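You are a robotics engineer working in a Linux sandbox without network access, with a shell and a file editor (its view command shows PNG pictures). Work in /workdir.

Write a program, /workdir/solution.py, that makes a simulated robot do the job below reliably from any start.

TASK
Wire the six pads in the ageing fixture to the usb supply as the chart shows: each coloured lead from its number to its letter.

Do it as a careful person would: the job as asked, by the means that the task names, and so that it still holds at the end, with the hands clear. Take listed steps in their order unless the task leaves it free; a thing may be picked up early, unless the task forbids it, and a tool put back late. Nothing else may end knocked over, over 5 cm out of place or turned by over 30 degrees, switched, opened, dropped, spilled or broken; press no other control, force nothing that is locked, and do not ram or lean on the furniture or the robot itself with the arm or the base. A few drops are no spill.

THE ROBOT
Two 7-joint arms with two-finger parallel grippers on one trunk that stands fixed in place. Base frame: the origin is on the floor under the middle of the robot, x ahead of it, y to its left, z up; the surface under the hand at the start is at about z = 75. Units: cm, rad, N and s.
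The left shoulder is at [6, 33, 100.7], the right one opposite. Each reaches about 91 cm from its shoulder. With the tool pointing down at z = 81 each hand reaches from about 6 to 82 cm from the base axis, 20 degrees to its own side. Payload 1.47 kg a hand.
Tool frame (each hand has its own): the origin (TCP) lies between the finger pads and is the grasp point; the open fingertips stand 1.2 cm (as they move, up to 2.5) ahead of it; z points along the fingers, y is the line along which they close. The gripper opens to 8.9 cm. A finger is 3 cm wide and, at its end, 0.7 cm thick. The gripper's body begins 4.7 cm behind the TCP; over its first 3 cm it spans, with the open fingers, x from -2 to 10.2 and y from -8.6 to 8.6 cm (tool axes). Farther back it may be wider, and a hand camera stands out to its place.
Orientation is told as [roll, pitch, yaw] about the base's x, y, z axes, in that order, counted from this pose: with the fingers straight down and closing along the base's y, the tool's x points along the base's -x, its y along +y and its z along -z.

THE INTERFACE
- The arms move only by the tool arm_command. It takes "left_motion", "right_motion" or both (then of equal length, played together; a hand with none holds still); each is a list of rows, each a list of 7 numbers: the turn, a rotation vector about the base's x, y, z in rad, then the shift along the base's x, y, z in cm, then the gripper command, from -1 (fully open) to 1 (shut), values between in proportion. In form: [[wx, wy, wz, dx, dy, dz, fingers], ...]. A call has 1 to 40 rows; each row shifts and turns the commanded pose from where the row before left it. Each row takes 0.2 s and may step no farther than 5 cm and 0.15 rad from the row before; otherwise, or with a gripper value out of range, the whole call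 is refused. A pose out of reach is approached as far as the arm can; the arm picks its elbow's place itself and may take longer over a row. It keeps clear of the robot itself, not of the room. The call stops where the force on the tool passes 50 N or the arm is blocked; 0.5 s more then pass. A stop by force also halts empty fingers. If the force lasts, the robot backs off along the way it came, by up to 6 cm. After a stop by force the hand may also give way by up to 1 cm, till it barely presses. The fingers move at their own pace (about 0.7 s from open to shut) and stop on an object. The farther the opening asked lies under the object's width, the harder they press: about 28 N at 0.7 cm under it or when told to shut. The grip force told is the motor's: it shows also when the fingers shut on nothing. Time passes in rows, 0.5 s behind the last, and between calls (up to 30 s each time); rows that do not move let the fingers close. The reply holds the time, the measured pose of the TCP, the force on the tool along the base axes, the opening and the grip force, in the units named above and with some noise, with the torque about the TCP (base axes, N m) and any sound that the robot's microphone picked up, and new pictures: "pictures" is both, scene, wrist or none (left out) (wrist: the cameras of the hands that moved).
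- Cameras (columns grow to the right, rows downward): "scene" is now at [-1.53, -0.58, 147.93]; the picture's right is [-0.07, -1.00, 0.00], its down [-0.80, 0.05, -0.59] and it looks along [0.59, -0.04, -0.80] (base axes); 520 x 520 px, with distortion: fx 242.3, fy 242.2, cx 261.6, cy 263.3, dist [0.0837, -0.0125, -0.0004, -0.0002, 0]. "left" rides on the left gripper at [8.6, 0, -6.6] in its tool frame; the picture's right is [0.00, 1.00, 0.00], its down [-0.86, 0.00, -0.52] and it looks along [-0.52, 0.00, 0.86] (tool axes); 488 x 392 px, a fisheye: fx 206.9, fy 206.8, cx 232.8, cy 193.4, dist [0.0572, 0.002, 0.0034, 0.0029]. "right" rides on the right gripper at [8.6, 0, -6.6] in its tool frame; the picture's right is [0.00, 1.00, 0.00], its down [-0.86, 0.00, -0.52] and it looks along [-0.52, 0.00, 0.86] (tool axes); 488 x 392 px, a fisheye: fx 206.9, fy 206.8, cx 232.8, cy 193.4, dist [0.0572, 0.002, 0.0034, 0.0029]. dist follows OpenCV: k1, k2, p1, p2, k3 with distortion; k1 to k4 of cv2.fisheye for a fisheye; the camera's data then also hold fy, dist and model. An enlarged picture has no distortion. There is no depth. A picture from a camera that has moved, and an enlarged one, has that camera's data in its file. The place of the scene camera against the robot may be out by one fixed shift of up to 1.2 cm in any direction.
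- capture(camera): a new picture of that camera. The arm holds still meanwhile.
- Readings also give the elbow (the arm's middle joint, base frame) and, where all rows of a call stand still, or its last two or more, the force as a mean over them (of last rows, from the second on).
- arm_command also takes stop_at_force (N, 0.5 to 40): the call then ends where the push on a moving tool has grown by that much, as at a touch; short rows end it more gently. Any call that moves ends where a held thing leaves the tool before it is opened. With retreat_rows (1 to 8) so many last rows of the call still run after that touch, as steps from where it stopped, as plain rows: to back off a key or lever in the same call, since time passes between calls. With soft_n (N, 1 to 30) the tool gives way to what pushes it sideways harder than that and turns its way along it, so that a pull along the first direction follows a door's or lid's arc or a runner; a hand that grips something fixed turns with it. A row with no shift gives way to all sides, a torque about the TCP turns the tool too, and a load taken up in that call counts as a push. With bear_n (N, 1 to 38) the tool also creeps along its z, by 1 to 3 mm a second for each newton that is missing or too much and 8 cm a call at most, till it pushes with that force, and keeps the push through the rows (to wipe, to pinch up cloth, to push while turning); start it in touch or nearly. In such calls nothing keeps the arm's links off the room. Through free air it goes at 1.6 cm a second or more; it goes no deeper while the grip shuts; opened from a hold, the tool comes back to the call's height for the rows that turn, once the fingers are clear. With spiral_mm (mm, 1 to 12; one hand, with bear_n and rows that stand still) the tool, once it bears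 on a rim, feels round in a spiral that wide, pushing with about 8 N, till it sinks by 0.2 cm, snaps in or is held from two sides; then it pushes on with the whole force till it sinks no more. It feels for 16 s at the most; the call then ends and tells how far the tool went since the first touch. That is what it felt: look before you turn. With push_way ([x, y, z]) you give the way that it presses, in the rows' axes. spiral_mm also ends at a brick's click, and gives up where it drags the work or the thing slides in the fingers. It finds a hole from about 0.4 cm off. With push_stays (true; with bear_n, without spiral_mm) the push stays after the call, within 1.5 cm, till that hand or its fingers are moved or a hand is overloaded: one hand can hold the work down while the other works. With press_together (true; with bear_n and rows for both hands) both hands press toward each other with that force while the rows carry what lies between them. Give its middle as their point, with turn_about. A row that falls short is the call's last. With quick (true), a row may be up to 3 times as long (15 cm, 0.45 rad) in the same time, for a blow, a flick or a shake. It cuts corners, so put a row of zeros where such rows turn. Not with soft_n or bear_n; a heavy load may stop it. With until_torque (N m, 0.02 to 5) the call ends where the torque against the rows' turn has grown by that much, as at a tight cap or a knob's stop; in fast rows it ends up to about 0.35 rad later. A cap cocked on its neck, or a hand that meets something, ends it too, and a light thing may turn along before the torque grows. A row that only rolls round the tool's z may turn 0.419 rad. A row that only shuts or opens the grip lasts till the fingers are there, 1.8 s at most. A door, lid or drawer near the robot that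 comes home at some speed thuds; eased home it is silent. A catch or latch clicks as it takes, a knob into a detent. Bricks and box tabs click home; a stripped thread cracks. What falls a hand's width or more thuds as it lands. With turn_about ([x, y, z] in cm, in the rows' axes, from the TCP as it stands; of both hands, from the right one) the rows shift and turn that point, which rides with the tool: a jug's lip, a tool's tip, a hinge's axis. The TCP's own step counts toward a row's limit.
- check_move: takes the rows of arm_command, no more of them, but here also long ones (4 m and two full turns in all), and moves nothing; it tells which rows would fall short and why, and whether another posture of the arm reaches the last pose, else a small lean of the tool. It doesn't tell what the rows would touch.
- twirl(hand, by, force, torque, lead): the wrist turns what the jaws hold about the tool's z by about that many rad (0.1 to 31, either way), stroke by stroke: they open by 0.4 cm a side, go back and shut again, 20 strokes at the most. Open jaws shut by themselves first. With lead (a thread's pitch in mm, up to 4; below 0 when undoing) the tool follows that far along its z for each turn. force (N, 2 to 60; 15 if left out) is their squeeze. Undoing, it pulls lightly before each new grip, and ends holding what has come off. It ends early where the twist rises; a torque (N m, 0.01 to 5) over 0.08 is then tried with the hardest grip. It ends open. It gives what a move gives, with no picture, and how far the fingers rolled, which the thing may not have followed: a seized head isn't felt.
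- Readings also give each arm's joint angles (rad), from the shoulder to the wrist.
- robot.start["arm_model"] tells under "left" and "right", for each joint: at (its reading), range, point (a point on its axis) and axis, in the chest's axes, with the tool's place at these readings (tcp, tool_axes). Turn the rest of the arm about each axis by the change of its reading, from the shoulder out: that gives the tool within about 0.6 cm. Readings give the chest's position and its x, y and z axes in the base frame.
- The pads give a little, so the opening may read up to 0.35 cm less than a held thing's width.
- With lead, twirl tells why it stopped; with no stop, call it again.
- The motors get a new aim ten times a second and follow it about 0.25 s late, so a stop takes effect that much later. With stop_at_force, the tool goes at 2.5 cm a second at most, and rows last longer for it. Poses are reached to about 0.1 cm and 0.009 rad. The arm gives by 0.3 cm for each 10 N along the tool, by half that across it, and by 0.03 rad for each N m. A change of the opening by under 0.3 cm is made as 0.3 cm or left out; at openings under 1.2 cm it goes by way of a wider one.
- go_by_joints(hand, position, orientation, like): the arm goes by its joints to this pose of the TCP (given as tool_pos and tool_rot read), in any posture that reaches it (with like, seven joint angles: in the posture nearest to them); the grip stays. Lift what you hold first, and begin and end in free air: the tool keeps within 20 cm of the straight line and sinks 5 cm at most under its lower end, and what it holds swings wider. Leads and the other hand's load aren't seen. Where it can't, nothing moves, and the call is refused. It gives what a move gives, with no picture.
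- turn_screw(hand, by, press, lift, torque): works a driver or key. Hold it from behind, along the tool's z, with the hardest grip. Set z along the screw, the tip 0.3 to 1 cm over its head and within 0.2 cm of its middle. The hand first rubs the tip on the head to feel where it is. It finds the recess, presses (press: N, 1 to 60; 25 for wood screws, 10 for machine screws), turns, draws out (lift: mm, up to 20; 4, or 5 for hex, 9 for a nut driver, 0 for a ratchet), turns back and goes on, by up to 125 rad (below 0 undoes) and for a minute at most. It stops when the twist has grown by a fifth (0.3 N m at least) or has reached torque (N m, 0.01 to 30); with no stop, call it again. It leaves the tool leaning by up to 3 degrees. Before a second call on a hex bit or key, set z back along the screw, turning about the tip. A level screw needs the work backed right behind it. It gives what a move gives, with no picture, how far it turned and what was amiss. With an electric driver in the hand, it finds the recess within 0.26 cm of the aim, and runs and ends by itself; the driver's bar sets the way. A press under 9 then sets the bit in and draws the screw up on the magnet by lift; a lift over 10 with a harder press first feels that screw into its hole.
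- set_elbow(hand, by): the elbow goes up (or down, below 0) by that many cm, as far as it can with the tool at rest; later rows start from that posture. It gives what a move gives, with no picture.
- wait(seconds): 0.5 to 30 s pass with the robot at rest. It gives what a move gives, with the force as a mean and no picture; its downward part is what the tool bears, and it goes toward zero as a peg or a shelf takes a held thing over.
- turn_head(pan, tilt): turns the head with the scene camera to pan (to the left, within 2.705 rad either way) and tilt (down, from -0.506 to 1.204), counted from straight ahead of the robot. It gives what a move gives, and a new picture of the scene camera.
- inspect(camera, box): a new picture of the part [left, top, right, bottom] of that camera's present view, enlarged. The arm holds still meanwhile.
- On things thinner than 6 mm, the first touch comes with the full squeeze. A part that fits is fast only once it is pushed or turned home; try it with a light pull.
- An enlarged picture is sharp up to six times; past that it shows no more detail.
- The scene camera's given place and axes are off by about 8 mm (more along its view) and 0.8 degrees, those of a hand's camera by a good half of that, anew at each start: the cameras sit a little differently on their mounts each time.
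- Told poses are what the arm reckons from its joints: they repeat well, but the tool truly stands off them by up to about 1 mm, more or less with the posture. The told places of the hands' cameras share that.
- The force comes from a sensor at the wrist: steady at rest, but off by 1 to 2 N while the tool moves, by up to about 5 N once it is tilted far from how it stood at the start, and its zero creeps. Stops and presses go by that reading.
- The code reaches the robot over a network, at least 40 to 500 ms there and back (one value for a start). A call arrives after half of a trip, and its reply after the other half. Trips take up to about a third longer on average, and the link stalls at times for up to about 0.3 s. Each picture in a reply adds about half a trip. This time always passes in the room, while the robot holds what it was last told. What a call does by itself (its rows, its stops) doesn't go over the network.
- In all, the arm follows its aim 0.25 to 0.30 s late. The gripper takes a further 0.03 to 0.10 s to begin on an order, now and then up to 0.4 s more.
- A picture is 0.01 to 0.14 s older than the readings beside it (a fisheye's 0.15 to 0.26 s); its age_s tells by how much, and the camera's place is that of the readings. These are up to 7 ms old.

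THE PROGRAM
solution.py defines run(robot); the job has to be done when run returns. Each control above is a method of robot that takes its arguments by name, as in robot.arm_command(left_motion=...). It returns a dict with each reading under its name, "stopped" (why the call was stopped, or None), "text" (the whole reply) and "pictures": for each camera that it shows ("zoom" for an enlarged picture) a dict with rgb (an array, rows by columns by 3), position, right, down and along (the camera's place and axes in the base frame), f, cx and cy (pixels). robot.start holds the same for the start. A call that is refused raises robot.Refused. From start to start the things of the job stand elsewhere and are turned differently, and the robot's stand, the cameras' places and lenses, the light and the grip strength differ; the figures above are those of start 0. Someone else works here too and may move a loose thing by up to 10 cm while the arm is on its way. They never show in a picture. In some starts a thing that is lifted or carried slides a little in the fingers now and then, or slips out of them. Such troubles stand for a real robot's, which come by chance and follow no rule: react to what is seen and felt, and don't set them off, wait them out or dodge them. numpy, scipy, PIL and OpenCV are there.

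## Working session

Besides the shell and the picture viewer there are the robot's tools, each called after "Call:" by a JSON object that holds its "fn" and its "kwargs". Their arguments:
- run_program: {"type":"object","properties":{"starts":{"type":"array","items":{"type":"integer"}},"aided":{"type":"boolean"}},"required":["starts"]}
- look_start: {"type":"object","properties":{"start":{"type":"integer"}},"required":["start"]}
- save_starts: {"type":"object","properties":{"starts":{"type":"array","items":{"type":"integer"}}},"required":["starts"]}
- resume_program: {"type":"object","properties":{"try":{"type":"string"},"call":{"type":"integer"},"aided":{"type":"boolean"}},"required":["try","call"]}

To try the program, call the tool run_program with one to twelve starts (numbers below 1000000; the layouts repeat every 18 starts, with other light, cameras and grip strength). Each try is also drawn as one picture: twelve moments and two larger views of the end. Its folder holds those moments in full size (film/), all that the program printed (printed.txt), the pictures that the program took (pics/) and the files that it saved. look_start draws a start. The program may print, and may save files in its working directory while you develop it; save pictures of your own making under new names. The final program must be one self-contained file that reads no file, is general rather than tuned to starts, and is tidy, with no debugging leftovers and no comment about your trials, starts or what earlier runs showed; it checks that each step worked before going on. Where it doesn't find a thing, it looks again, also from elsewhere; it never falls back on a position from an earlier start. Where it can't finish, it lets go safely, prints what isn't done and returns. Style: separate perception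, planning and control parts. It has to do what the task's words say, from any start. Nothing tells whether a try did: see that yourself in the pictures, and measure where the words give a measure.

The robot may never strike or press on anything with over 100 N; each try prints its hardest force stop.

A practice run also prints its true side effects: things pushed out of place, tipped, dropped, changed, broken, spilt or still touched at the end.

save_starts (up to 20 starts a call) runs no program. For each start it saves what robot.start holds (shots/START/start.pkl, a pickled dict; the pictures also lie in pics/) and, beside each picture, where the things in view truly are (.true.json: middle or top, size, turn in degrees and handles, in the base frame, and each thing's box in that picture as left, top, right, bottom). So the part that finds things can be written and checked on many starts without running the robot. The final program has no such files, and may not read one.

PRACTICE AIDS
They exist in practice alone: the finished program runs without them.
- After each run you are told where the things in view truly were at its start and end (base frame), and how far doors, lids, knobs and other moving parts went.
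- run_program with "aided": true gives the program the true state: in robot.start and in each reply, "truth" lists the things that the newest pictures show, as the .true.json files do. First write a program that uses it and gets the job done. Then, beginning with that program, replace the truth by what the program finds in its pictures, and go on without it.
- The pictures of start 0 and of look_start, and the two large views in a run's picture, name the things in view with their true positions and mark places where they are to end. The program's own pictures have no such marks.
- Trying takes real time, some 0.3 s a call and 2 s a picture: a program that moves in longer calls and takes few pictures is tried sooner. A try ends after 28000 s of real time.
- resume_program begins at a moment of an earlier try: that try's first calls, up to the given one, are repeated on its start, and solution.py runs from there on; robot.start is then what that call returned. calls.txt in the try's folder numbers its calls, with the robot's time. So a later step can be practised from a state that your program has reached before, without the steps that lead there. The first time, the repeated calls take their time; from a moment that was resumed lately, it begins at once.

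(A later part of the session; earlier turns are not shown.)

```bash
cd /workdir && cat src/40_plan.py
```

```text
# =============================================================================
# Planning
# =============================================================================

REACH = (30.0, 70.0)       # of the wrist from the shoulder, seen from above
LEAD_SPAN = 40.0           # how far a plug may be laid from its seated twin
CARRY_Z = 84.0
OVERHANG = 0.6             # of a plug's body past the fingers, in the best grip
BITE = 0.7                 # of a plug's body in the fingers that pass it to the other hand
ROOM = 6.6                 # from a box, for an upright grip on a plug that lies along it
OUTER = 20.0               # from the boxes, where a lead may hang over the table's edge
EASY = 4.5                 # the cost of a grip under which no other way is weighed
SEAT, PASS, MOVE = "seat", "pass", "move"       # what a plug is taken for
OTHER = {"left": "right", "right": "left"}


@dataclass(frozen=True)
class Pose:
    """A place of the TCP; yaw counts on past a full turn, as the wrist winds."""
    position: np.ndarray
    yaw: float
    pitch: float = 0.0
    roll: float = 0.0

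    def vector(self):
        return np.array([*self.position, self.roll, self.pitch, self.yaw])

    def axes(self):
        return tool_axes(self.roll, self.pitch, self.yaw)

    def shifted(self, shift):
        return replace(self, position=self.position + shift)

    def withdrawn(self, distance):
        return self.shifted(-distance * self.axes()[:, 2])

    def offset(self, points):
        """How far points lie ahead of this pose, to its left and over it."""
        return (points - self.position) @ np.array([heading(self.yaw), across(self.yaw), UP]).T


@dataclass
class Grip:
    """A way to take hold of a plug.

    The fingers come down at entry from the pose and slide to it, which pushes
    other cords off the plug; the escape draws the plug out from under them.
    """
    plug: Plug
    hand: str
    pose: Pose
    cost: float
    opening: float
    entry: np.ndarray
    escape: np.ndarray
    purpose: str
    landing: Pose = None
    only_to_move: bool = False

    def hover(self):
        """The pose from which the fingers go down, with their tips just over the plug."""
        return self.pose.shifted(self.entry).withdrawn(self.plug.height)


@dataclass
class Held:
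    """A plug between the fingers: its middle in the tool frame, and its roll against the tool."""
    plug: Plug
    centre: np.ndarray
    flipped: bool
    roll: float = 0.0


@dataclass
class Sweep:
    """A push along the table with the shut fingers."""
    plug: Plug
    hand: str
    pose: Pose
    cost: float
    way: np.ndarray


@dataclass
class Pull:
    """A grip on a plug's cord, and the pose to which it is drawn."""
    plug: Plug
    hand: str
    pose: Pose
    cost: float
    goal: Pose


def bearing(hand, position):
    """The heading from a hand's shoulder to a position."""
    return np.arctan2(position[1] - 33.0 * SIDE[hand], position[0] - 6.0)


def wound(hand, position, yaw):
    """The yaw, give or take full turns, that lies in the wrist's range."""
    first = bearing(hand, position) - 0.15 * SIDE[hand]
    return first + SIDE[hand] * (SIDE[hand] * (yaw - first) % (2 * np.pi))


def stretch(hand, position):
    """How far a position is from a hand's shoulder, seen from above."""
    return np.hypot(position[0] - 6.0, position[1] - 33.0 * SIDE[hand])


def in_reach(hand, pose):
    return all(REACH[0] < stretch(hand, part.position) < REACH[1] for part in (pose, pose.withdrawn(25.0)))


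def gripper_hull():
    """Points on the nearly shut gripper and its camera, in the tool frame."""
    heights = np.arange(0, 14, 0.2)
    widths = np.interp(heights, [0, 1.8, 1.9, 4.5, 6.0, 6.4, 6.85, 7.2], [1.6, 1.75, 2.25, 2.65, 3.7, 4.35, 5.5, 6.1])
    return np.array([(x, side * min(width, 3.0 if x > 3 else width), FINGERTIP - height)
                     for height, width in zip(heights, widths) for side in (-1, 0, 1)
                     for x in ((-1.5, 0, 1.5) if height < 7.2 else (-2.0, 2.5, 5.4) if height < 8.4 else (-2.0, 2.5, 10.2))])


HULL = gripper_hull()


class Bench:
    """The two boxes, the socket for each plug, and which plugs are seated or lie on their edge."""

    def __init__(self, panels, wiring):
        self.panels, self.wiring, self.seated, self.rolled = panels, wiring, set(), set()
        self.forward = heading(panels[0].yaw)

    def socket(self, colour, kind):
        panel = self.panels[kind is SMALL]
        return Pose(panel.sockets()[self.wiring[colour, kind]], panel.yaw)

    def purpose(self, plug):
        """A plug on its edge has to be passed from hand to hand to be held by its sides."""
        return PASS if plug.end in self.rolled else SEAT

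    def hands_for(self, plug):
        """The hands that can start a plug on the way to its socket."""
        place = self.socket(*plug.end).position - 1.5 * self.forward
        nearest = min(SIDE, key=lambda hand: stretch(hand, place))
        if self.purpose(plug) == PASS:
            return [OTHER[nearest]]
        return [hand for hand in SIDE if hand == nearest or stretch(hand, place) < REACH[1]]

    def can_fetch(self, plug, place):
        """Whether a plug could go to its socket from a place."""
        return any(all(REACH[0] < stretch(hand, place + [0, y, 0]) < REACH[1] for y in (-4, 4))
                   for hand in self.hands_for(plug))

    def seated_plug(self, colour, kind):
        socket = self.socket(colour, kind)
        return Plug(colour, kind, socket.position - kind.length / 2 * self.forward, socket.yaw)

    def loose_kinds(self, colour):
        return [kind for kind in (WIDE, SMALL) if (colour, kind) not in self.seated]

    def gap(self, point):
        return min(panel.distance(point) for panel in self.panels)

    def may_drag(self, plug, way):
        """Whether a plug may go that way: a lead that is loose at both ends could slide off the table."""
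        return len(self.loose_kinds(plug.colour)) < 2 or self.gap(plug.centre + way) < OUTER or way @ self.forward > -0.5

    def clears_plugs(self, pose):
        """Whether the gripper keeps off the seated plugs."""
        points = pose.position + HULL @ pose.axes().T
        return not any((np.abs(self.socket(*end).offset(points) + [2, 0, 0]) < [2, 1.0, 0.7]).all(1).any()
                       for end in self.seated)

    def is_clear(self, pose, margin=0.2):
        """Whether the gripper keeps off the boxes, the seated plugs and what stands behind the faces."""
        points = pose.position + HULL @ pose.axes().T
        for panel in self.panels:
            low = points[:, 2] < TABLE_Z + BOX_HEIGHT + margin / 4
            behind = (points - panel.centre) @ heading(panel.yaw) > 3.0
            if np.any((panel.distance(points) < margin) & (low | behind)):
                return False
        return self.clears_plugs(pose)

    def shade(self, end, point):
        """How much a seated plug and the start of its cord would be in the way to a point (0 to 1)."""
        ahead, aside, _ = self.socket(*end).offset(point)
        return float((0.6 * ramp(ahead, -7, 2) + 0.4 * ramp(ahead, -11, 4)) * (1 - ramp(abs(aside), 3.5, 2)))

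    def burial(self, colour, point):
        """How likely a lead is to hang across a point once both its plugs are seated."""
        first, second = (self.socket(colour, kind) for kind in (WIDE, SMALL))
        ahead, aside, _ = first.shifted((second.position - first.position) / 2).offset(point)
        span = np.linalg.norm(second.position - first.position)
        sag = 0.6 * (52 - span) * max(1 - (2 * aside / span) ** 2, 0) ** 0.7
        spread = 2 + 0.25 * sag
        return (sag > 0) * 2 / spread * np.exp(-0.5 * ((ahead + 4 + sag) / spread) ** 2)


def holding_pose(hand, point, yaw, opening, lean, height):
    """The pose that has the point between the fingertips, the lower one at a height over the table."""
    axis = tool_axes(lean, 0.0, yaw)[:, 2]
    z = TABLE_Z + height + FINGERTIP * np.cos(lean) + (opening / 2 + FINGER_THICKNESS) * abs(np.sin(lean))
    position = point + axis * (z - point[2]) / axis[2]
    return Pose(position, wound(hand, position, yaw), 0.0, lean)


def footing(around, point, yaw, opening):
    """How badly fingers of this opening would be hindered in coming down round a point."""
    return np.dot([1.0, 12.0, 4.0], around.areas(point, yaw, FINGER_WIDTH + 0.5, opening + 1.65))


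def repeats(pose, earlier):
    """How many of the earlier poses were at about this place."""
    return sum(np.linalg.norm(other.position - pose.position) < 0.8 for other in earlier if other)


def vain_tries(plug, tries, way):
    """The earlier tries of one way (Grip, Sweep or Pull) that left the plug where it now lies."""
    return [earlier for earlier in tries
            if isinstance(earlier, way) and np.linalg.norm(earlier.plug.centre - plug.centre) < 2.0]


def cheapest(actions):
    return min(filter(None, actions), key=lambda action: action.cost, default=None)


def body_grips(around, bench, hands, purpose):
    """The grips on a plug's body; those that don't serve the purpose can still move it."""
    plug, kind, ahead = around.plug, around.plug.kind, heading(around.plug.yaw)
    narrow, roomy = kind.width + 0.65, kind.width + 1.2
    on_body, on_tip = around.crossings()
    for overhang in (OVERHANG, 0.9, 1.15, 1.5, 1.85, -0.1, -0.7, -1.3, -1.9, BITE - FINGER_WIDTH):
        point = plug.centre + (kind.length / 2 - overhang - FINGER_WIDTH / 2) * ahead + 0.1 * UP
        slides = (0.0, 1.0, -1.0, 2.0, -2.0) if overhang > 0 else (0.0,)
        hindrances = [footing(around, point + slide * ahead, plug.yaw, narrow) for slide in slides]
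        free = footing(around, point, plug.yaw, roomy) < 0.1
        for hand, flip in product(hands, (0.0, np.pi)):
            poses = (holding_pose(hand, point, plug.yaw + flip, narrow, lean, 0.15 * (lean == 0))
                     for lean in (0.0, 0.09, -0.09, 0.17, -0.17))
            pose = next((pose for pose in poses if bench.is_clear(pose)), None)
            if pose is None or not in_reach(hand, pose):
                continue
            serves = hand in bench.hands_for(plug) and {
                SEAT: not flip and OVERHANG <= overhang <= kind.length - 1.3,
                PASS: flip and not pose.roll and overhang == BITE - FINGER_WIDTH, MOVE: False}[purpose]
            cost = (0.0 if serves and purpose == PASS else abs(overhang - OVERHANG)) + 5 * (not serves)
            cost += 0.5 * bool(flip) + 4 * abs(pose.roll) + 0.3 * hindrances[0]
            for slide, hindrance in zip(slides, hindrances):
                escape = (-2.5 * np.sign(overhang) if on_tip or on_body and slide <= 0 else 3.0 * (slide > 0)) * ahead
                yield Grip(plug, hand, pose, cost + hindrance + 0.2 * abs(slide),
                           roomy if free and not (pose.roll or slide) else narrow,
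                           slide * ahead, escape, purpose if serves else MOVE)


def plan_grip(around, bench, hands, tries, purpose):
    """The best grip on a plug, or None; what has failed where the plug now lies counts against."""
    failed = [earlier.hover() for earlier in vain_tries(around.plug, tries, Grip)]
    grips = list(body_grips(around, bench, hands, purpose))
    for grip in grips:
        twists = grip.purpose == SEAT and grip.plug.kind is WIDE and grip.hand == "right"
        grip.cost += (0.1 * abs(grip.pose.yaw) + 0.5 * twists + 1.5 * len(failed) + 2 * repeats(grip.hover(), failed)
                      + 0.15 * sum(earlier.hand == grip.hand for earlier in tries[1:]))
    for grip in sorted(grips, key=lambda grip: grip.cost):
        if bench.is_clear(grip.pose.shifted(grip.entry)):
            freed = grip.pose.shifted(grip.escape + 0.3 * UP)
            can_escape = in_reach(grip.hand, freed) and bench.is_clear(freed) and bench.may_drag(grip.plug, grip.escape)
            return replace(grip, escape=grip.escape * can_escape)
    return None


def plan_landing(around, grip, bench, tries):
    """Where the fingers come down shut, if other cords lie so near that open ones might take them in."""
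    def clutter(pose, width):
        tips = pose.withdrawn(-FINGERTIP).position + 0.2 * heading(pose.yaw)
        return around.areas(tips, pose.yaw, FINGER_WIDTH + 0.8, width)[0]

    hover, options = grip.hover(), []
    if clutter(hover, grip.opening + 1.75) < 0.15:
        return None
    for radius, turn in ((0.0, 0.0), *product((1.0, 2.0, 3.0, 4.0), np.radians(np.arange(0, 360, 30)))):
        pose = hover.shifted(radius * heading(hover.yaw + turn))
        if not radius or in_reach(grip.hand, pose) and bench.is_clear(pose):
            used = repeats(pose, [earlier.landing for earlier in tries if isinstance(earlier, Grip)])
            options.append((clutter(pose, 1.7) + 0.12 * radius + 0.5 * used, pose))
    return min(options, key=lambda option: option[0])[1]


def plan_handover(hand, held, bench):
    """The pose in which a hand offers a plug that it has by the front, and the other hand's pose and hold."""
    plug, side, yaw = held.plug, SIDE[hand], bench.panels[0].yaw
    place = (bench.socket(plug.colour, WIDE).position + bench.socket(plug.colour, SMALL).position) / 2
    place = np.array([place[0] - 18.0, np.clip(place[1], -8.0, 8.0), TABLE_Z + 15.0])
    between_hands = np.clip((side * held.roll - np.pi / 4) % np.pi + np.pi / 4, np.pi / 2, np.pi)
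    offer, take = (Pose(place, yaw + turn, 0.0, side * between_hands / 2) for turn in (side * np.pi, 0.0))
    taken = Held(plug, np.array([plug.kind.length / 2 - BITE - 0.4 - FINGER_WIDTH / 2, 0.0, 2.0]), False)
    return offer.shifted(-offer.axes() @ held.centre), take.shifted(-take.axes() @ taken.centre), taken


def plan_sweep(table, plug, bench, tries):
    """A sweep that brings a plug out from close by a box, by its body or its cord; or None."""
    failed, sweeps = [earlier.pose for earlier in vain_tries(plug, tries, Sweep)], []
    body = plug.centre + np.linspace(1.0, -1.0, 5)[:, None] * plug.kind.length / 2 * heading(plug.yaw)
    line = np.vstack([body, table.trace_cord(plug, 8.0)])
    rooms = np.array([bench.gap(point) for point in line]) - np.where(np.arange(len(line)) < 5, 1.9, 1.1)
    for index, hand, side in product(range(2, len(line), 2), SIDE, (-1, 1)):
        point, back = line[index] * [1, 1, 0] + TABLE_Z * UP, np.linalg.norm(line[index] - plug.centre)
        room = rooms[np.abs((line - point) @ across(bench.panels[0].yaw)) < FINGER_WIDTH / 2 + 0.3].min()
        start, end = max(room - 0.7, 0.85), ROOM - 1.2 + min(0.6 * back, 3.0)
        pose = holding_pose(hand, point + (bench.gap(point) - start) * bench.forward,
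                            bench.panels[0].yaw + side * np.pi / 2, 0.0, -0.5 * side, 0.0)
        way = (start - end) * bench.forward
        if (end > bench.gap(point) - 0.8 and in_reach(hand, pose)
                and all(bench.clears_plugs(pose.shifted(share * way)) for share in (0.0, 0.3))):
            cost = (5.5 + 0.3 * back + 8 * max(start - room, 0) + 0.1 * abs(pose.yaw)
                    + len(failed) + 2 * repeats(pose, failed))
            sweeps.append(Sweep(plug, hand, pose, cost, way))
    return cheapest(sweeps)


def cord_holds(table, plug, bench):
    """The places to grip a plug's cord: (point, heading toward the plug, length of cord to it, hindrance)."""
    cord, clutter = table.trace_cord(plug, 32.0), table.clutter()
    for index in range(3, len(cord) - 2, 2):
        point, yaw = cord[index], np.arctan2(*(cord[index - 2] - cord[index + 2])[1::-1])
        beside = sum(table.area(clutter, point + side * 1.2 * across(yaw), yaw, FINGER_WIDTH + 1.0, 1.4)
                     for side in (-1, 1))
        hidden = sum(table.lies_over(colour, cord[max(index - 4, 0):index + 5])
                     for colour in COLOURS if colour != plug.colour)
        shade = max((bench.shade(end, point) for end in bench.seated), default=0.0)
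        yield point, yaw, np.linalg.norm(plug.tail() - plug.centre) + 0.5 * index, 2 * beside + 4 * hidden + 4 * shade


def plan_pull(table, plug, twin, bench, tries):
    """The best way to draw a plug into the open by its cord, or None; twin is the lead's other plug, if known."""
    crowd = table.blurred(sum(table.shares[colour] for colour in COLOURS if colour != plug.colour), 1.5)
    margin, options = table.margin(), []
    failed = [earlier.pose for earlier in vain_tries(plug, tries, Pull)]
    for point, yaw, run, hindrance in cord_holds(table, plug, bench):
        for turn, length in product(np.linspace(-1.5, 1.5, 7), (6.0, 9.0, 12.0, 16.0, 20.0)):
            goal = point - length * heading(yaw + turn)
            line = (plug.centre - goal) * [1, 1, 0]
            spot = goal + run * line / np.linalg.norm(line)
            overdrawn = np.linalg.norm(goal - twin.centre) - (LEAD_LENGTH - run - 5.0) if twin else 0.0
            margins = table.at(margin, [goal, spot])
            if (np.linalg.norm(line) < run + 3.0 or margins[0] < 3.0 or bench.gap(goal) < ROOM + 2.0
                    or not bench.may_drag(plug, goal - point) or overdrawn > 0 and twin.end in bench.seated):
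                continue
            cost = (3.5 + hindrance + 0.1 * run + 0.08 * length + 0.5 * abs(turn) + 0.4 * max(overdrawn, 0)
                    + 40 * table.at(crowd, [spot])[0] + max(ROOM + 3.0 - bench.gap(spot), 0) + max(5.0 - margins[1], 0)
                    + 0.4 * max(length / 2 + 3.0 - run, 0) + 3 * (not bench.can_fetch(plug, spot))
                    + (max(4.0 - np.linalg.norm(spot - twin.centre), 0) if twin else 0.0))
            for hand, flip in product(SIDE, (0.0, np.pi)):
                pose = holding_pose(hand, point, yaw + flip, 0.0, 0.0, 0.0)
                there = Pose(pose.position + goal - point, pose.yaw + wrap(np.arctan2(line[1], line[0]) - yaw))
                cost_there = cost + 0.1 * abs(pose.yaw) + len(failed) + 3 * repeats(pose, failed)
                options.append(Pull(plug, hand, pose, cost_there, there))
    return next((pull for pull in sorted(options, key=lambda pull: pull.cost)
                 if in_reach(pull.hand, pull.pose) and in_reach(pull.hand, pull.goal)
                 and abs(wound(pull.hand, pull.goal.position, pull.goal.yaw) - pull.goal.yaw) < 1
                 and bench.is_clear(pull.pose, 0.5) and bench.is_clear(pull.goal, 0.5)), None)


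def plan_order(table, plugs, bench, tries):
    """The loose plugs by lead, in the order that leaves the fewest of them covered."""
    leads, cords = defaultdict(list), {plug.end: table.trace_cord(plug, LEAD_LENGTH / 2) for plug in plugs}
    for plug in plugs:
        leads[plug.colour].append(plug)

    def harm(first, second):
        covered = sum(5 * max(bench.shade(plug.end, other.centre) for plug in leads[first])
                      + 3 * bench.burial(first, other.centre) for other in leads[second])
        beneath = sum(5 * min(table.cover(plug, second) / 0.3, 1)
                      + 1.5 * min(table.lies_over(second, cords[plug.end]) / 0.3, 1) for plug in leads[first])
        return (covered + beneath + 0.05 * bench.gap(leads[first][0].centre) + 20 * (len(bench.loose_kinds(second)) < 2)
                + 4 * max(max(len(tries[plug.end]) for plug in leads[first]) - 12, 0))

    harms = {pair: harm(*pair) for pair in permutations(leads, 2)}
    order = min(permutations(leads), key=lambda order: sum(harms[pair] for pair in combinations(order, 2)))
    return [leads[colour] for colour in order]


class Planner:
    """Picks what to do next from a view of the table; tries holds the earlier actions on each plug."""

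    def __init__(self, table, plugs, bench, tries):
        self.table, self.plugs, self.bench, self.tries = table, plugs, bench, tries

    def twin(self, plug):
        end = plug.colour, plug.kind.other
        if end in self.bench.seated:
            return self.bench.seated_plug(*end)
        return next((other for other in self.plugs if other.end == end), None)

    def grip(self, plug, purpose=None):
        """The best grip on a plug; None for the stand-in of one that doesn't show."""
        if not plug.score:
            return None
        return plan_grip(Surroundings(self.table, plug), self.bench, SIDE, self.tries[plug.end],
                         purpose or self.bench.purpose(plug))

    def move_first(self, in_the_way):
        """A good grip that moves one of these plugs aside, or None."""
        grips = (self.grip(plug, MOVE) for plug in in_the_way if len(self.tries[plug.end]) < 3)
        return next((replace(grip, only_to_move=True) for grip in grips if grip and grip.cost < 11), None)

    def dislodge(self, plug):
        """The best way to bring a plug into the open without a grip on it, or None."""
        tries = self.tries[plug.end]
        actions = [plan_pull(self.table, plug, self.twin(plug), self.bench, tries)]
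        if self.bench.gap(plug.centre) < ROOM + 0.5:
            actions.append(plan_sweep(self.table, plug, self.bench, tries))
        return cheapest(actions)

    def action(self, plug):
        grip = self.grip(plug)
        return grip if grip and grip.cost < EASY else cheapest([grip, self.dislodge(plug)])

    def cost_as_first(self, action):
        """The cost of an action, with what it would do to the lead's other plug if that is still loose."""
        plug, twin, bench = action.plug, self.twin(action.plug), self.bench
        if twin is None or twin.end in bench.seated:
            return action.cost
        return (0.3 * action.cost + 0.5 * max(np.linalg.norm(twin.centre - bench.socket(*plug.end).position) - 28, 0)
                + 1.5 * (bench.gap(twin.centre) < bench.gap(plug.centre)) + 8 * bench.shade(plug.end, twin.centre))

    def make_room(self, action):
        """The action, unless another plug has to be moved out of its way first."""
        if not isinstance(action, Sweep):
            return action
        plug = action.plug
        return self.move_first(other for other in self.plugs if other is not plug
                               and np.linalg.norm(other.centre - plug.centre - action.way) < 4.0) or action

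    def next_action(self):
        """Plugs that seated ones would shut in are fetched out first; then the leads go in one by one."""
        bench = self.bench
        for plug in sorted(self.plugs, key=lambda plug: bench.gap(plug.centre)):
            action = bench.gap(plug.centre) < ROOM and len(self.tries[plug.end]) < 8 and self.action(plug)
            if action and not isinstance(action, Grip):
                return self.make_room(action)
            if action and action.purpose == MOVE:
                return replace(action, only_to_move=True)
        leads = plan_order(self.table, self.plugs, bench, self.tries)
        shaded = self.move_first(other for first, second in combinations(leads, 2) for other in second
                                 if any(bench.shade(plug.end, other.centre) > 0.75 for plug in first))
        if shaded:
            return shaded
        for lead in leads:
            actions = [action for action in map(self.action, lead) if action]
            if actions:
                return self.make_room(min(actions, key=self.cost_as_first))
        return None


def look_pose(grip, bench):
    """A pose from which the hand's camera looks steeply down on the plug."""
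    centre = grip.plug.centre * [1, 1, 0] + (TABLE_Z + 11.8) * UP
    for ahead, back in ((4, 0), (2, 0), (0, 0), (2, 3), (0, 3), (0, 6)):
        pose = Pose(centre + ahead * heading(grip.pose.yaw) - back * bench.forward, grip.pose.yaw)
        if in_reach(grip.hand, pose) and bench.is_clear(pose, 0.8):
            return pose
    return grip.pose.withdrawn(9.0)


def search_poses(bench):
    """Hands and poses for a look along the table from either side."""
    middle = (bench.panels[0].centre + bench.panels[1].centre) / 2
    for aside, hand in product((0.0, 22.0), SIDE):
        position = (middle - 14.0 * bench.forward) * [1, 1, 0] + [0, SIDE[hand] * aside, TABLE_Z + 17.0]
        yield hand, Pose(position, SIDE[hand] * np.pi / 2)


def plan_laying(hand, pose, held, table, bench):
    """The pose that lays a held plug on a free spot from which it can go to its socket, or None."""
    plug, yaw, options = held.plug, pose.yaw + np.pi * held.flipped, []
    here = (pose.position + pose.axes() @ held.centre) * [1, 1, 0] + plug.centre[2] * UP
    target, twin = bench.socket(*plug.end), (plug.colour, plug.kind.other)
    clutter, margin = table.blurred(table.clutter(), 0.6), table.margin()
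    footprint = patch(-1.2 * heading(yaw), heading(yaw), across(yaw), 9.0, 5.0, 0.5)
    others = sum(table.shares[colour] for colour in COLOURS if colour != plug.colour)
    for spot in patch(here, heading(0.0), across(0.0), 61, 61, 1.0).reshape(-1, 3):
        shift = spot - here
        if (np.linalg.norm(spot - plug.centre) < 5 or table.at(margin, [spot])[0] < 7 or bench.gap(spot) < ROOM + 3.5
                or not bench.may_drag(plug, spot - plug.centre)
                or twin in bench.seated and np.linalg.norm(spot - bench.socket(*twin).position) > LEAD_SPAN):
            continue
        crossed = table.at(others, np.linspace(here, spot, 60)).mean() / CORD
        cost = (30 * table.at(clutter, spot + footprint).mean() + (0.15 + 0.6 * crossed) * np.linalg.norm(shift)
                + 0.1 * max(-shift @ heading(yaw), 0) + 0.03 * np.linalg.norm(spot - target.position))
        options.append((cost, spot))
    for _, spot in sorted(options, key=lambda option: option[0]):
        goal = holding_pose(hand, spot + held.centre[0] * heading(pose.yaw), pose.yaw, 0.0, 0.0, 0.0)
        if (abs(goal.yaw - pose.yaw) < 1 and in_reach(hand, goal) and bench.is_clear(goal, 1.0)
                and bench.can_fetch(plug, spot)):
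            return goal
    return None


def carry_path(start, goal, bench):
    """Poses at carrying height from start to over the goal; the turn is made well off the boxes."""
    def raised(pose, distance):
        position = pose.position * [1, 1, 0] + CARRY_Z * UP
        beyond = (position - bench.panels[0].centre) @ bench.forward + distance
        return Pose(position - max(beyond, 0) * bench.forward, pose.yaw)

    distance = 11.0 if abs(start.yaw - goal.yaw) > 2.2 else 7.0
    return [raised(start, distance), replace(raised(goal, distance), roll=goal.roll),
            replace(raised(goal, 0.0), roll=goal.roll)]
```

```bash
cd /workdir && cat src/30_plugs.py src/35_held.py; cat sm.py; cat dbg.py
```

```text
# =============================================================================
# Perception: the leads on the table
# =============================================================================

@dataclass
class Plug:
    """A loose plug: the middle of its body and the way its tip points."""
    colour: str
    kind: Kind
    centre: np.ndarray
    yaw: float
    on_edge: bool = False
    score: float = 0.0

    @property
    def end(self):
        return self.colour, self.kind

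    @property
    def height(self):
        return self.parts()[0][3]

    @property
    def fit(self):
        """The score for each cm^2 of the body: about 1.3 for a plug in plain view."""
        return self.score / (self.kind.length * self.kind.width)

    def tail(self):
        """Where the cord leaves the sleeve."""
        return self.centre - (self.kind.length / 2 + self.kind.sleeve) * heading(self.yaw)

    def parts(self):
        """Body, tip and sleeve, each as (middle along the plug, length, width, height)."""
        k, order = self.kind, -1 if self.on_edge else 1
        return ((0.0, k.length, *(k.width, k.height)[::order]),
                ((k.length + k.tip_length) / 2, k.tip_length, *(k.tip_width, k.tip_height)[::order]),
                (-k.length / 2 - k.sleeve, 2 * k.sleeve, 1.2 * CORD, 1.2 * CORD))


def ramp(values, middle, width):
    return np.clip((values - middle) / width + 0.5, 0, 1)


def is_mat(hue, saturation):
    return (hue > 140) & (hue < 200) & (saturation > 0.35)


def levelled(view):
    """The picture, with its exposure evened out by the green mat."""
    rgb = view.rgb.astype(np.float32) / 255
    hue, saturation, value = cv2.split(cv2.cvtColor(rgb, cv2.COLOR_RGB2HSV))
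    mat = is_mat(hue, saturation) & (value > 0.15)
    return rgb * np.float32(0.6 / np.percentile(value[mat], 60) if mat.any() else 1)


def colour_shares(rgb, step):
    """How far each cell of a map shows each lead's colour, bare metal and the mat."""
    hue, saturation, value = cv2.split(cv2.cvtColor(rgb, cv2.COLOR_RGB2HSV))
    vivid = ramp(saturation * value, 0.085, 0.04) * ramp(saturation, 0.36, 0.16)
    bands = {"red": (-40, 12), "orange": (12, 36), "yellow": (36, 110), "mat": (110, 203), "blue": (203, 320)}
    hue = (hue + 40) % 360 - 40
    shares = {name: vivid * ((hue >= low) & (hue < high)) for name, (low, high) in bands.items()}
    size = (int(4.0 / step),) * 2
    ground = (cv2.blur(value * shares["mat"], size) + 0.01) / (cv2.blur(shares["mat"], size) + 0.02)
    dark = 1 - ramp(value / ground, 0.58, 0.16)
    neutral = 1 - vivid + shares["mat"] * dark
    shares["mat"] *= 1 - dark
    shares["white"] = neutral * ramp(value, 0.55, 0.15)
    fringes = cv2.dilate(shares["red"] + shares["orange"], np.ones((int(0.4 / step) | 1,) * 2, np.uint8))
    shares["black"] = (neutral - shares["white"]) * (1 - ramp(value / ground, 0.66, 0.16)) * (1 - fringes)
    shares["metal"] = neutral - shares["white"] - shares["black"]
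    return shares


class TableMap:
    """The table from above, out of pictures taken from one place; rows run along x."""

    def __init__(self, views, panels, centre, size, step):
        self.eye, self.step = views[0].position, step
        level = np.array([centre[0], centre[1], TABLE_Z + WIDE.height / 2])
        self.points = patch(level, across(0.0), heading(0.0), size[1], size[0], step)
        rgb = np.zeros(self.points.shape, np.float32)
        seen = np.zeros(rgb.shape[:2], bool)
        for view in views:
            inside = view.shows(self.points)
            rgb[inside] = view.sample(self.points, levelled(view))[inside]
            seen |= inside
        self.rgb = rgb #DBG
        shares = colour_shares(rgb, step)
        span = int(4.5 / step) | 1
        mat = np.pad(np.uint8(shares["mat"] > 0.5), span)
        table = cv2.morphologyEx(mat, cv2.MORPH_CLOSE, np.ones((span, span), np.uint8))[span:-span, span:-span] > 0
        self.table = table & seen & ((self.points - panels[0].centre) @ heading(panels[0].yaw) < -0.3)
        self.shares = {name: np.float32(share * self.table) for name, share in shares.items()}
        self.seam = np.zeros_like(self.shares["mat"])

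    def at(self, image, points):
        """An image laid out like the map, at the points."""
        cells = (np.asarray(points)[..., :2] - self.points[0, 0, :2]) / self.step
        return ndimage.map_coordinates(image, np.moveaxis(cells, -1, 0), order=1)

    def on_level(self, points, z):
        """Where the eye's lines of sight through the points are at that height."""
        return self.eye + (points - self.eye) * (self.eye[2] - z) / (self.eye[2] - points[..., 2:])

    def blurred(self, image, width):
        return cv2.GaussianBlur(np.float32(image), (0, 0), width / self.step)

    def margin(self):
        """A map of how far from the table's edge each cell is."""
        return ndimage.distance_transform_edt(np.pad(self.table, 1))[1:-1, 1:-1] * self.step

    def clutter(self):
        """A map of all that lies on the mat."""
        return np.float32(self.table - self.shares["mat"])

    def area(self, image, centre, yaw, length, width):
        """The cm^2 that an image fills of a rectangle."""
        return 0.01 * self.at(image, patch(centre, heading(yaw), across(yaw), length, width, 0.1)).sum()

    def find_seam(self, yaw):
        """The joint between two mats, a dark line longer than any lead, as (normal, offset); or None."""
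        dark, lines = self.on_level(self.points[self.shares["black"] > 0.5], TABLE_Z), []
        for normal in map(heading, yaw + np.linspace(-0.02, 0.02, 41)):
            counts, edges = np.histogram(dark @ normal, np.arange(0, 100, 0.05))
            counts = np.convolve(counts, np.ones(4), "same")
            lines.append((counts.max(), normal, edges[counts.argmax()]))
        count, normal, offset = max(lines, key=lambda line: line[0])
        return (normal, offset) if count * self.step ** 2 > 0.12 * LEAD_LENGTH else None

    def erase_seam(self, normal, offset):
        """Counts the seam as mat, except where something black lies across it."""
        near = np.abs(self.on_level(self.points, TABLE_Z) @ normal - offset) < 0.4
        thick = cv2.morphologyEx(self.shares["black"], cv2.MORPH_OPEN, np.ones((int(0.6 / self.step) | 1, 1), np.uint8))
        self.seam = near * (self.shares["black"] - thick)
        self.shares["black"] -= self.seam
        self.shares["mat"] += self.seam

    def window(self, centre, radius):
        low, high = ((centre[:2] + side * radius - self.points[0, 0, :2]) / self.step for side in (-1, 1))
        return tuple(slice(max(int(a), 0), max(int(b) + 1, 0)) for a, b in zip(low, high))

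    def outlines(self, plug, points, margin=0.0):
        """How far each of the plug's parts hides the points from the eye."""
        axes = np.array([heading(plug.yaw), across(plug.yaw)])
        sight = plug.centre - self.eye
        slope = np.append(axes @ sight / -sight[2], 0.0)
        normal = np.array([-slope[1], slope[0]]) / (np.linalg.norm(slope) + 1e-9)
        u, v = np.moveaxis((points - plug.centre) @ axes.T, -1, 0)
        found = []
        for middle, length, width, height in plug.parts():
            outside = np.maximum.reduce([
                np.abs(u - middle) - (length + height * abs(slope[0])) / 2,
                np.abs(v) - (width + height * abs(slope[1])) / 2,
                np.abs((u - middle) * normal[0] + v * normal[1]) - np.abs(normal) @ [length, width] / 2])
            found.append(np.float32(1 - ramp(outside, margin, 2 * self.step)))
        return found[0], found[1] * (1 - found[0]), found[2] * (1 - found[0])

    def evidence(self, colour, where):
        """How much each cell of a window speaks for a plug's body, tip and sleeve."""
        own, mat = self.shares[colour][where], self.shares["mat"][where] + ~self.table[where]
        neutral = sum(self.shares[name][where] for name in ("white", "black", "metal"))
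        opposite = {"white": self.shares["black"][where], "black": self.shares["white"][where]}.get(colour, neutral)
        return own - mat - 0.5 * opposite, 0.6 * (neutral - mat) - 0.3 * own, 1.5 * own - mat

    def cover(self, plug, colour):
        """The cm^2 of the plug's body on which a cord of that colour lies."""
        where = self.window(plug.centre, 3.0)
        return (self.outlines(plug, self.points[where], -0.2)[0] * self.shares[colour][where]).sum() * self.step ** 2

    def fit_plug(self, colour, kind, near):
        """The plug of that colour and kind that best fits the map near a point, flat or on its edge."""
        flat = self.fit_shape(Plug(colour, kind, near, 0.0))
        if flat.fit > 0.95:
            return flat
        on_edge = self.fit_shape(Plug(colour, kind, near, 0.0, True))
        return on_edge if on_edge.score > flat.score + 0.6 else flat

    def fit_shape(self, model):
        """The model plug, shifted and turned to where it fits the map best."""
        colour, near = model.colour, model.centre
        where = self.window(near, 4.6)
        points, evidence = self.points[where], self.evidence(colour, where)
        skip = max(int(0.15 / self.step), 1)
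        coarse = [np.ascontiguousarray(layer[::skip, ::skip], np.float32) for layer in evidence]
        grid = patch(near, across(0.0), heading(0.0), 6.2, 6.2, self.step * skip)
        if np.any(np.less(coarse[0].shape, grid.shape[:2])):
            return model
        guesses = []
        for yaw in np.radians(np.arange(0, 360, 10)):
            masks = self.outlines(replace(model, yaw=yaw), grid)
            scores = sum(cv2.matchTemplate(layer, mask, cv2.TM_CCORR) for layer, mask in zip(coarse, masks))
            row, column = np.unravel_index(scores.argmax(), scores.shape)
            guesses.append((scores.max(), *(points[row * skip, column * skip] + near - grid[0, 0])[:2], yaw))
        guess = np.array(max(guesses)[1:])

        def posed(x, score=0.0):
            centre = np.array([x[0], x[1], TABLE_Z + model.kind.height / 2])
            return replace(model, centre=centre, yaw=wrap(x[2]), score=score)

        close = sum(self.outlines(posed(guess), points, 0.5)) > 0
        points, evidence = points[close], [layer[close] for layer in evidence]

        def misfit(x):
            return -sum(mask @ layer for mask, layer in zip(self.outlines(posed(x), points), evidence)) * self.step ** 2

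        result = minimize(misfit, guess, method="Nelder-Mead", options={
            "initial_simplex": np.vstack([guess, guess + 0.08 * np.eye(3)]), "xatol": 0.005, "fatol": 0.01})
        return posed(result.x, -result.fun)

    def plugs(self, colour, kinds, tried=()):
        """The loose plugs of a colour, one of each kind at the most; each vain try at a place casts doubt on it."""
        def belief(plug):
            doubt = 0.15 * min(sum(np.linalg.norm(place - plug.centre) < 1.2 for place in tried), 4)
            return plug.score * (plug.fit > 0.5 + doubt) * (1 - doubt) if plug.fit < 1.9 else 0.0

        thick = self.blurred(self.shares[colour], 0.55)
        spots = []
        while kinds and len(spots) < len(kinds) + 4 and thick.max() > 0.4:
            near = self.points[np.unravel_index(thick.argmax(), thick.shape)]
            spots.append([self.fit_plug(colour, kind, near) for kind in kinds])
            where = self.window(near, 5.0)
            taken = self.outlines(max(spots[-1], key=lambda plug: plug.score), self.points[where], 0.5)[0]
            thick[where] *= (taken == 0) & (np.linalg.norm(self.points[where] - near, axis=-1) > 1.0)
        options = [[None] + [spot[i] for spot in spots if belief(spot[i]) > 0] for i in range(len(kinds))]
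        choices = [[plug for plug in choice if plug] for choice in product(*options)]
        return max((plugs for plugs in choices
                    if all(np.linalg.norm(a.centre - b.centre) > 1.2 for a, b in combinations(plugs, 2))),
                   key=lambda plugs: sum(map(belief, plugs)))

    def trace_cord(self, plug, length):
        """Points along a plug's cord, half a cm apart; it is followed under other cords too."""
        own, mat = self.shares[plug.colour], self.shares["mat"] - self.seam + ~self.table
        gain = self.blurred(1.3 * own - 0.8 * mat - 0.2, 0.08)
        turns = np.linspace(-0.66, 0.66, 13)
        paths = self.on_level(plug.tail(), self.points[0, 0, 2])[None, None]
        yaws, scores, setbacks, best = np.array([plug.yaw + np.pi]), np.zeros(1), np.zeros(1), (0.0, paths[0])
        for _ in range(int(2 * length)):
            parents = np.repeat(np.arange(len(paths)), len(turns))
            yaws = (yaws[:, None] + turns).ravel()
            steps = 0.5 * np.column_stack([np.cos(yaws), np.sin(yaws), 0 * yaws])
            ends = paths[parents, -1] + steps
            gains = (self.at(gain, ends) + self.at(gain, ends - steps / 2)) / 2 - np.tile(1.5 * turns ** 2, len(paths))
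            scores, setbacks = scores[parents] + gains, np.maximum(setbacks[parents] - gains, 0)
            order = np.argsort(-scores)
            order = order[setbacks[order] < 4.0]
            if not len(order):
                break
            cells = np.round(np.column_stack([ends[:, :2] / 0.25, yaws / 0.25]))[order] @ [1e6, 1e3, 1]
            kept = order[np.sort(np.unique(cells, return_index=True)[1])[:200]]
            paths = np.concatenate([paths[parents[kept]], ends[kept, None]], axis=1)
            yaws, scores, setbacks = yaws[kept], scores[kept], setbacks[kept]
            best = max(best, (scores[0], paths[0]), key=lambda option: option[0])
        path = best[1]
        again = np.tril(np.linalg.norm(path[:, None] - path, axis=-1) < 0.33, -4).any(1)
        retraced = np.flatnonzero(np.convolve(again, np.ones(5))[4:] == 5)
        return path[:retraced[0]] if len(retraced) else path

    def lies_over(self, colour, cord):
        """The cm of a traced cord that a lead of that colour hides."""
        return 0.125 * self.at(self.shares[colour], np.linspace(cord[:-1], cord[1:], 4, endpoint=False)).sum()

    def lost_plug(self, twin):
        """A stand-in for a plug that doesn't show, past the end of what shows of the twin's cord; or None."""
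        cord = self.trace_cord(twin, LEAD_LENGTH + 8.0)
        if len(cord) < 16:
            return None
        yaw = np.arctan2(*(cord[-1] - cord[-4])[1::-1])
        return Plug(twin.colour, twin.kind.other, cord[-1] + 3.0 * heading(yaw), yaw)


def bridged(share, gap):
    """The cords in a map, with straight breaks of up to gap cells filled in."""
    cords = cv2.morphologyEx(np.uint8(share > 0.5), cv2.MORPH_OPEN, np.ones((3, 3), np.uint8))
    half, filled = int(gap / 2), []
    for yaw in np.radians(np.arange(0, 180, 15)):
        line, end = np.zeros((2 * half + 1,) * 2, np.uint8), np.int32(half * heading(yaw)[:2])
        cv2.line(line, half + end, half - end, 1)
        filled.append(cv2.morphologyEx(cords, cv2.MORPH_CLOSE, line | line[::-1, ::-1]))
    return np.max(filled, axis=0)


class Surroundings:
    """What lies on and round a plug and would be in the fingers' way."""

    def __init__(self, table, plug):
        self.table, self.plug = table, plug
        where = table.window(plug.centre, 9.0)
        points = table.points[where]
        own = sum(table.outlines(plug, points, 0.2))
        for point in table.trace_cord(plug, 6.0):
            own += np.linalg.norm(points - point, axis=-1) < 0.45
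        self.clutter = table.clutter()
        self.clutter[where] *= own < 0.5
        disc = cv2.getStructuringElement(cv2.MORPH_ELLIPSE, (int(0.75 / table.step) | 1,) * 2)
        self.bulk = cv2.morphologyEx(self.clutter, cv2.MORPH_OPEN, disc)
        self.cover = np.zeros_like(self.clutter)
        where = table.window(plug.centre, 5.0)
        hidden = bridged(table.shares[plug.colour][where] * self.clutter[where], 4.0 / table.step)
        others = sum(table.shares[name][where] for name in COLOURS if name != plug.colour)
        self.cover[where] = table.outlines(plug, table.points[where], -0.2)[0] * np.maximum(others, hidden)
        self.clutter += self.cover

    def crossings(self):
        """Whether a cord lies on the plug's body, and whether one lies on or right by its tip."""
        plug, kind = self.plug, self.plug.kind
        end = plug.centre + (kind.length / 2 + kind.tip_length / 2) * heading(plug.yaw)
        return (self.areas(plug.centre, plug.yaw, kind.length, kind.width)[2] > 0.1,
                self.areas(end, plug.yaw, kind.tip_length, kind.width + 1.5)[0] > 0.25)

    def areas(self, centre, yaw, length, width):
        """The cm^2 of cords, of thicker things, and of cords on top of the plug, in a rectangle."""
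        return [self.table.area(layer, centre, yaw, length, width) for layer in (self.clutter, self.bulk, self.cover)]




# =============================================================================
# Perception: a plug between the fingers
# =============================================================================

def span_across(kind, roll):
    """The opening of fingers that hold a plug which is rolled that far about its length."""
    return kind.width * np.abs(np.cos(roll)) + kind.height * np.abs(np.sin(roll))


def edge_field(rgb):
    """Edges as complex numbers: their strength (0 to 1) at twice the angle of their normal."""
    level = cv2.GaussianBlur(np.sqrt(rgb.astype(np.float32) / 255), (0, 0), 1.2)
    slopes = np.gradient(level, axis=1) + 1j * np.gradient(level, axis=0)
    field = (slopes ** 2).mean(-1)
    field = ndimage.gaussian_filter(field / (np.abs(field) + 0.012 ** 2), 1.5)
    return [np.float32(field.real), np.float32(field.imag)]


def cross_edges(middle, size, eye):
    """The edges round a box's two ends that an eye sees; the box lies along x."""
    for end, axis, side in product((-1, 1), (1, 2), (-1, 1)):
        corner = np.array([end, 0.0, 0.0]) + side * np.eye(3)[axis]
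        if np.any(corner * (eye - middle) > np.array(size) / 2):
            yield [middle + (corner + way * np.eye(3)[3 - axis]) * size / 2 for way in (-1, 1)]


def held_roll(view, pose, held, opening):
    """How far a held plug is rolled about its length against the tool."""
    kind, flipped = held.plug.kind, held.flipped
    axes, step = pose.axes(), 0.03
    middle = pose.position + axes @ held.centre
    sight = (middle - view.position) / np.linalg.norm(middle - view.position)
    frame = np.array([axes[:, 1], np.cross(sight, axes[:, 1])])
    field = edge_field(view.sample(patch(middle, *frame, 78 * step, 210 * step, step)))
    body = np.array([kind.length, kind.width, kind.height]) - 0.1
    tip = np.array([-(kind.length + kind.tip_length) / 2, 0, 0]), (kind.tip_length, kind.tip_width, kind.tip_height)

    def fit(roll):
        turn = axes @ Rotation.from_euler("zx", [np.pi * flipped, roll]).as_matrix()
        eye, model = (view.position - middle) @ turn, np.zeros((160, 70, 2), np.float32)

        def cells(points):
            seen = view.on_plane(view.project(middle + np.array(points) @ turn.T), middle, sight)
            return np.int32(16 * ((seen - middle) @ frame.T / step + [34.5, 79.5]))

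        for part in [tip, (np.zeros(3), body)][::-1 if flipped else 1]:
            cv2.fillConvexPoly(model, cv2.convexHull(cells(box_corners(*part))), (0, 0), shift=4)
            for start, end in map(cells, cross_edges(*part, eye)):
                angle = 2 * np.arctan2(*(end - start)[::-1])
                weight = -1 / max(abs(np.cos(angle / 2)), abs(np.sin(angle / 2)))
                cv2.line(model, start, end, (weight * np.cos(angle), weight * np.sin(angle)), shift=4)
        scores = sum(cv2.matchTemplate(field[k], model[..., k].copy(), cv2.TM_CCORR) for k in (0, 1))
        if DRAW is not None: DRAW[roll] = (model, np.unravel_index(scores.argmax(), scores.shape), view.sample(patch(middle, *frame, 78 * step, 210 * step, step)), scores.max() * step) #DBG
        return scores.max() * step - 0.3 * np.abs(model).max(-1).sum() * step - ((span_across(kind, roll) + 0.025 - opening) / 0.1) ** 2

    sizes = np.radians(np.arange(0, 53, 2) if opening > kind.width else np.arange(52, 91, 2))
    return max((*sizes, *-sizes), key=fit)
DRAW = None #DBG
import sys,re
def summarize(run,lo=0,hi=99):
    L=open(f'runs/{run}/log.txt').read().split('\n'); acts=[]
    for l in L:
        if re.match(r'\d+ seated',l): acts.append([l])
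        elif acts: acts[-1].append(l)
    for i,a in enumerate(acts):
        if not lo<=i<=hi: continue
        h=a[0].split(); plan=next((l[7:] for l in a if l.startswith('  plan')),None)
        d=(plan or ' '.join(h[5:])); d=re.sub(r' cost\S+| \[\]$|entry\[ ?-?0\. +-?0\. +-?0\.\]|entry$| lean0.00| esc0.0| w1\.[36]| off-0\.[789]| in-?0|direct |deg','',d); d=re.sub(r'SWEEP \[.*','SWEEP',d); d=re.sub(r' +',' ',d); d=re.sub(r'\((-?\d+)\.\d (-?\d+)\.\d\) -?\d+',r'\1,\2',d); d=d.replace('small ','s').replace('wide ','w').replace(' | ',' ').replace('entry','L').replace('yaw','y'); d=re.sub(r' s1\.[1-9]\d(?!E)','',d)
        o=[]; last=None
        for l in a[1:]:
            w=l.split()
            if not w: continue
            if w[0]=='close' and not plan: o.append('close:'+l[8:60])
            elif w[0]=='down' and abs(float(w[1]))>0.1: o.append('dn'+w[1])
            elif w[0]=='entered' and abs(float(w[1]))>0.1: o.append('en'+w[1])
            elif w[0]=='*passed': o.append('PASSED'+l.split(' w ')[1].split()[0])
            elif w[0]=='landed' and abs(float(w[1]))>0.1: o.append('ld'+w[1])
            elif w[0] in('grip','high'): o.append(w[0][0]+l.split(' w ')[1].split()[0])
            elif w[0]=='touch': o.append('t'+w[1]+('' if w[2]=='True' else '!'))
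            elif w[0]=='probe': o.append('p')
            elif w[0]=='bear':
                if 'snap' in l: o.append('S'+w[1])
                elif w[1]=='24': o.append('JAM')
                elif w[1]=='-2.5': v=[float(x) for x in l[l.index('[')+1:l.index(']')].split()]; o.append('[%.2f %.2f]'%tuple(v[1:]) if max(map(abs,v[1:]))>0.12 else '')
            elif w[0]=='carried' and 'stopped' in l: o.append('SNAG'+re.search(r'F (\[.*?\])',l).group(1))
            elif w[0]=='carried' and float(l.split(' w ')[1].split()[0])<0.2: o.append('LOST')
            elif w[0]=='laid': v=eval(re.search(r'\[.*?\]',l).group(0)); o.append('laid(%.0f %.0f %.2f)'%(v[0],v[1],v[2]-77.55))
            elif w[0]=='!!': o.append('!!'+l[l.index('['):][:34])
            elif w[0] in('OUT','toppled','swept','entry','slide'): o.append(' '.join(w[:3 if w[0]=='OUT' else 1]))
            elif w[0].startswith('*'): o.append(l.strip())
        s=' '.join(o); s=re.sub(r'(p )(p )+',lambda m:'p*%d '%(len(m.group(0))//2),s)
        print(i,h[0],'%s+%s'%(h[2],h[4]),d,'=>',s)
if __name__=='__main__':
    summarize(sys.argv[1],*map(int,sys.argv[2:]))
_LOG=[]
TIME_CAP=2200
import pickle
_KEPT=[]
def keep(view,**k):
    n=sum(l[:1].isdigit() and ' seated ' in l for l in _LOG)-1; _KEPT.append(n); pickle.dump(dict(picture=view.picture,**k),open('hand%02d_%d.pkl'%(n,_KEPT.count(n)),'wb'))
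def log(*a):
    _LOG.append(' '.join(str(x) for x in a)); open('log.txt','w').write('\n'.join(_LOG)+'\n')
def describe(g):
    if isinstance(g,Plug): return '%s %s (%.1f %.1f) %.0fdeg s%.2f%s'%(g.kind.name,g.colour,*g.centre[:2],np.degrees(g.yaw),g.fit,'E'*g.on_edge)
    if isinstance(g,Sweep): return describe(g.plug)+' | %s SWEEP %s %s cost%.1f'%(g.hand[0],g.pose.vector().round(1),g.way.round(1),g.cost)
    if isinstance(g,Pull): return describe(g.plug)+' | %s PULL at(%.0f,%.0f) by(%.0f,%.0f) cost%.1f'%(g.hand[0],*g.pose.position[:2],*(g.goal.position-g.pose.position)[:2],g.cost)
    return describe(g.plug)+' | %s %s%s off%.1f in%.0f yaw%.0f lean%.2f esc%.1f cost%.1f entry%s'%(g.hand[0],'direct' if g.purpose==SEAT else g.purpose.upper(),'',(g.pose.position-g.plug.centre)@heading(g.plug.yaw),g.entry@heading(g.plug.yaw),np.degrees(g.pose.yaw),g.pose.roll,np.linalg.norm(g.escape),g.cost,'' if g.landing is None else g.hover().offset(g.landing.position)[:2].round(1))
def show(arm, tag=''):
    r=arm.rig.readings
    log(tag, '%.0fs'%r['time'], arm.pose.vector().round(2).tolist(), 'F', arm.reading('wrist_force').tolist(), 'w', arm.opening, arm.reading('grip_force'), (r['stopped'] or '')[:50])
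def finish(job):
    print('seated',len(job.bench.seated),'actions',sum(not l.startswith(' ') and '|' in l for l in _LOG),'probes',sum(l.startswith('  probe') for l in _LOG),'pops',sum(l.startswith('  !!') and 'pop' in l for l in _LOG))
```

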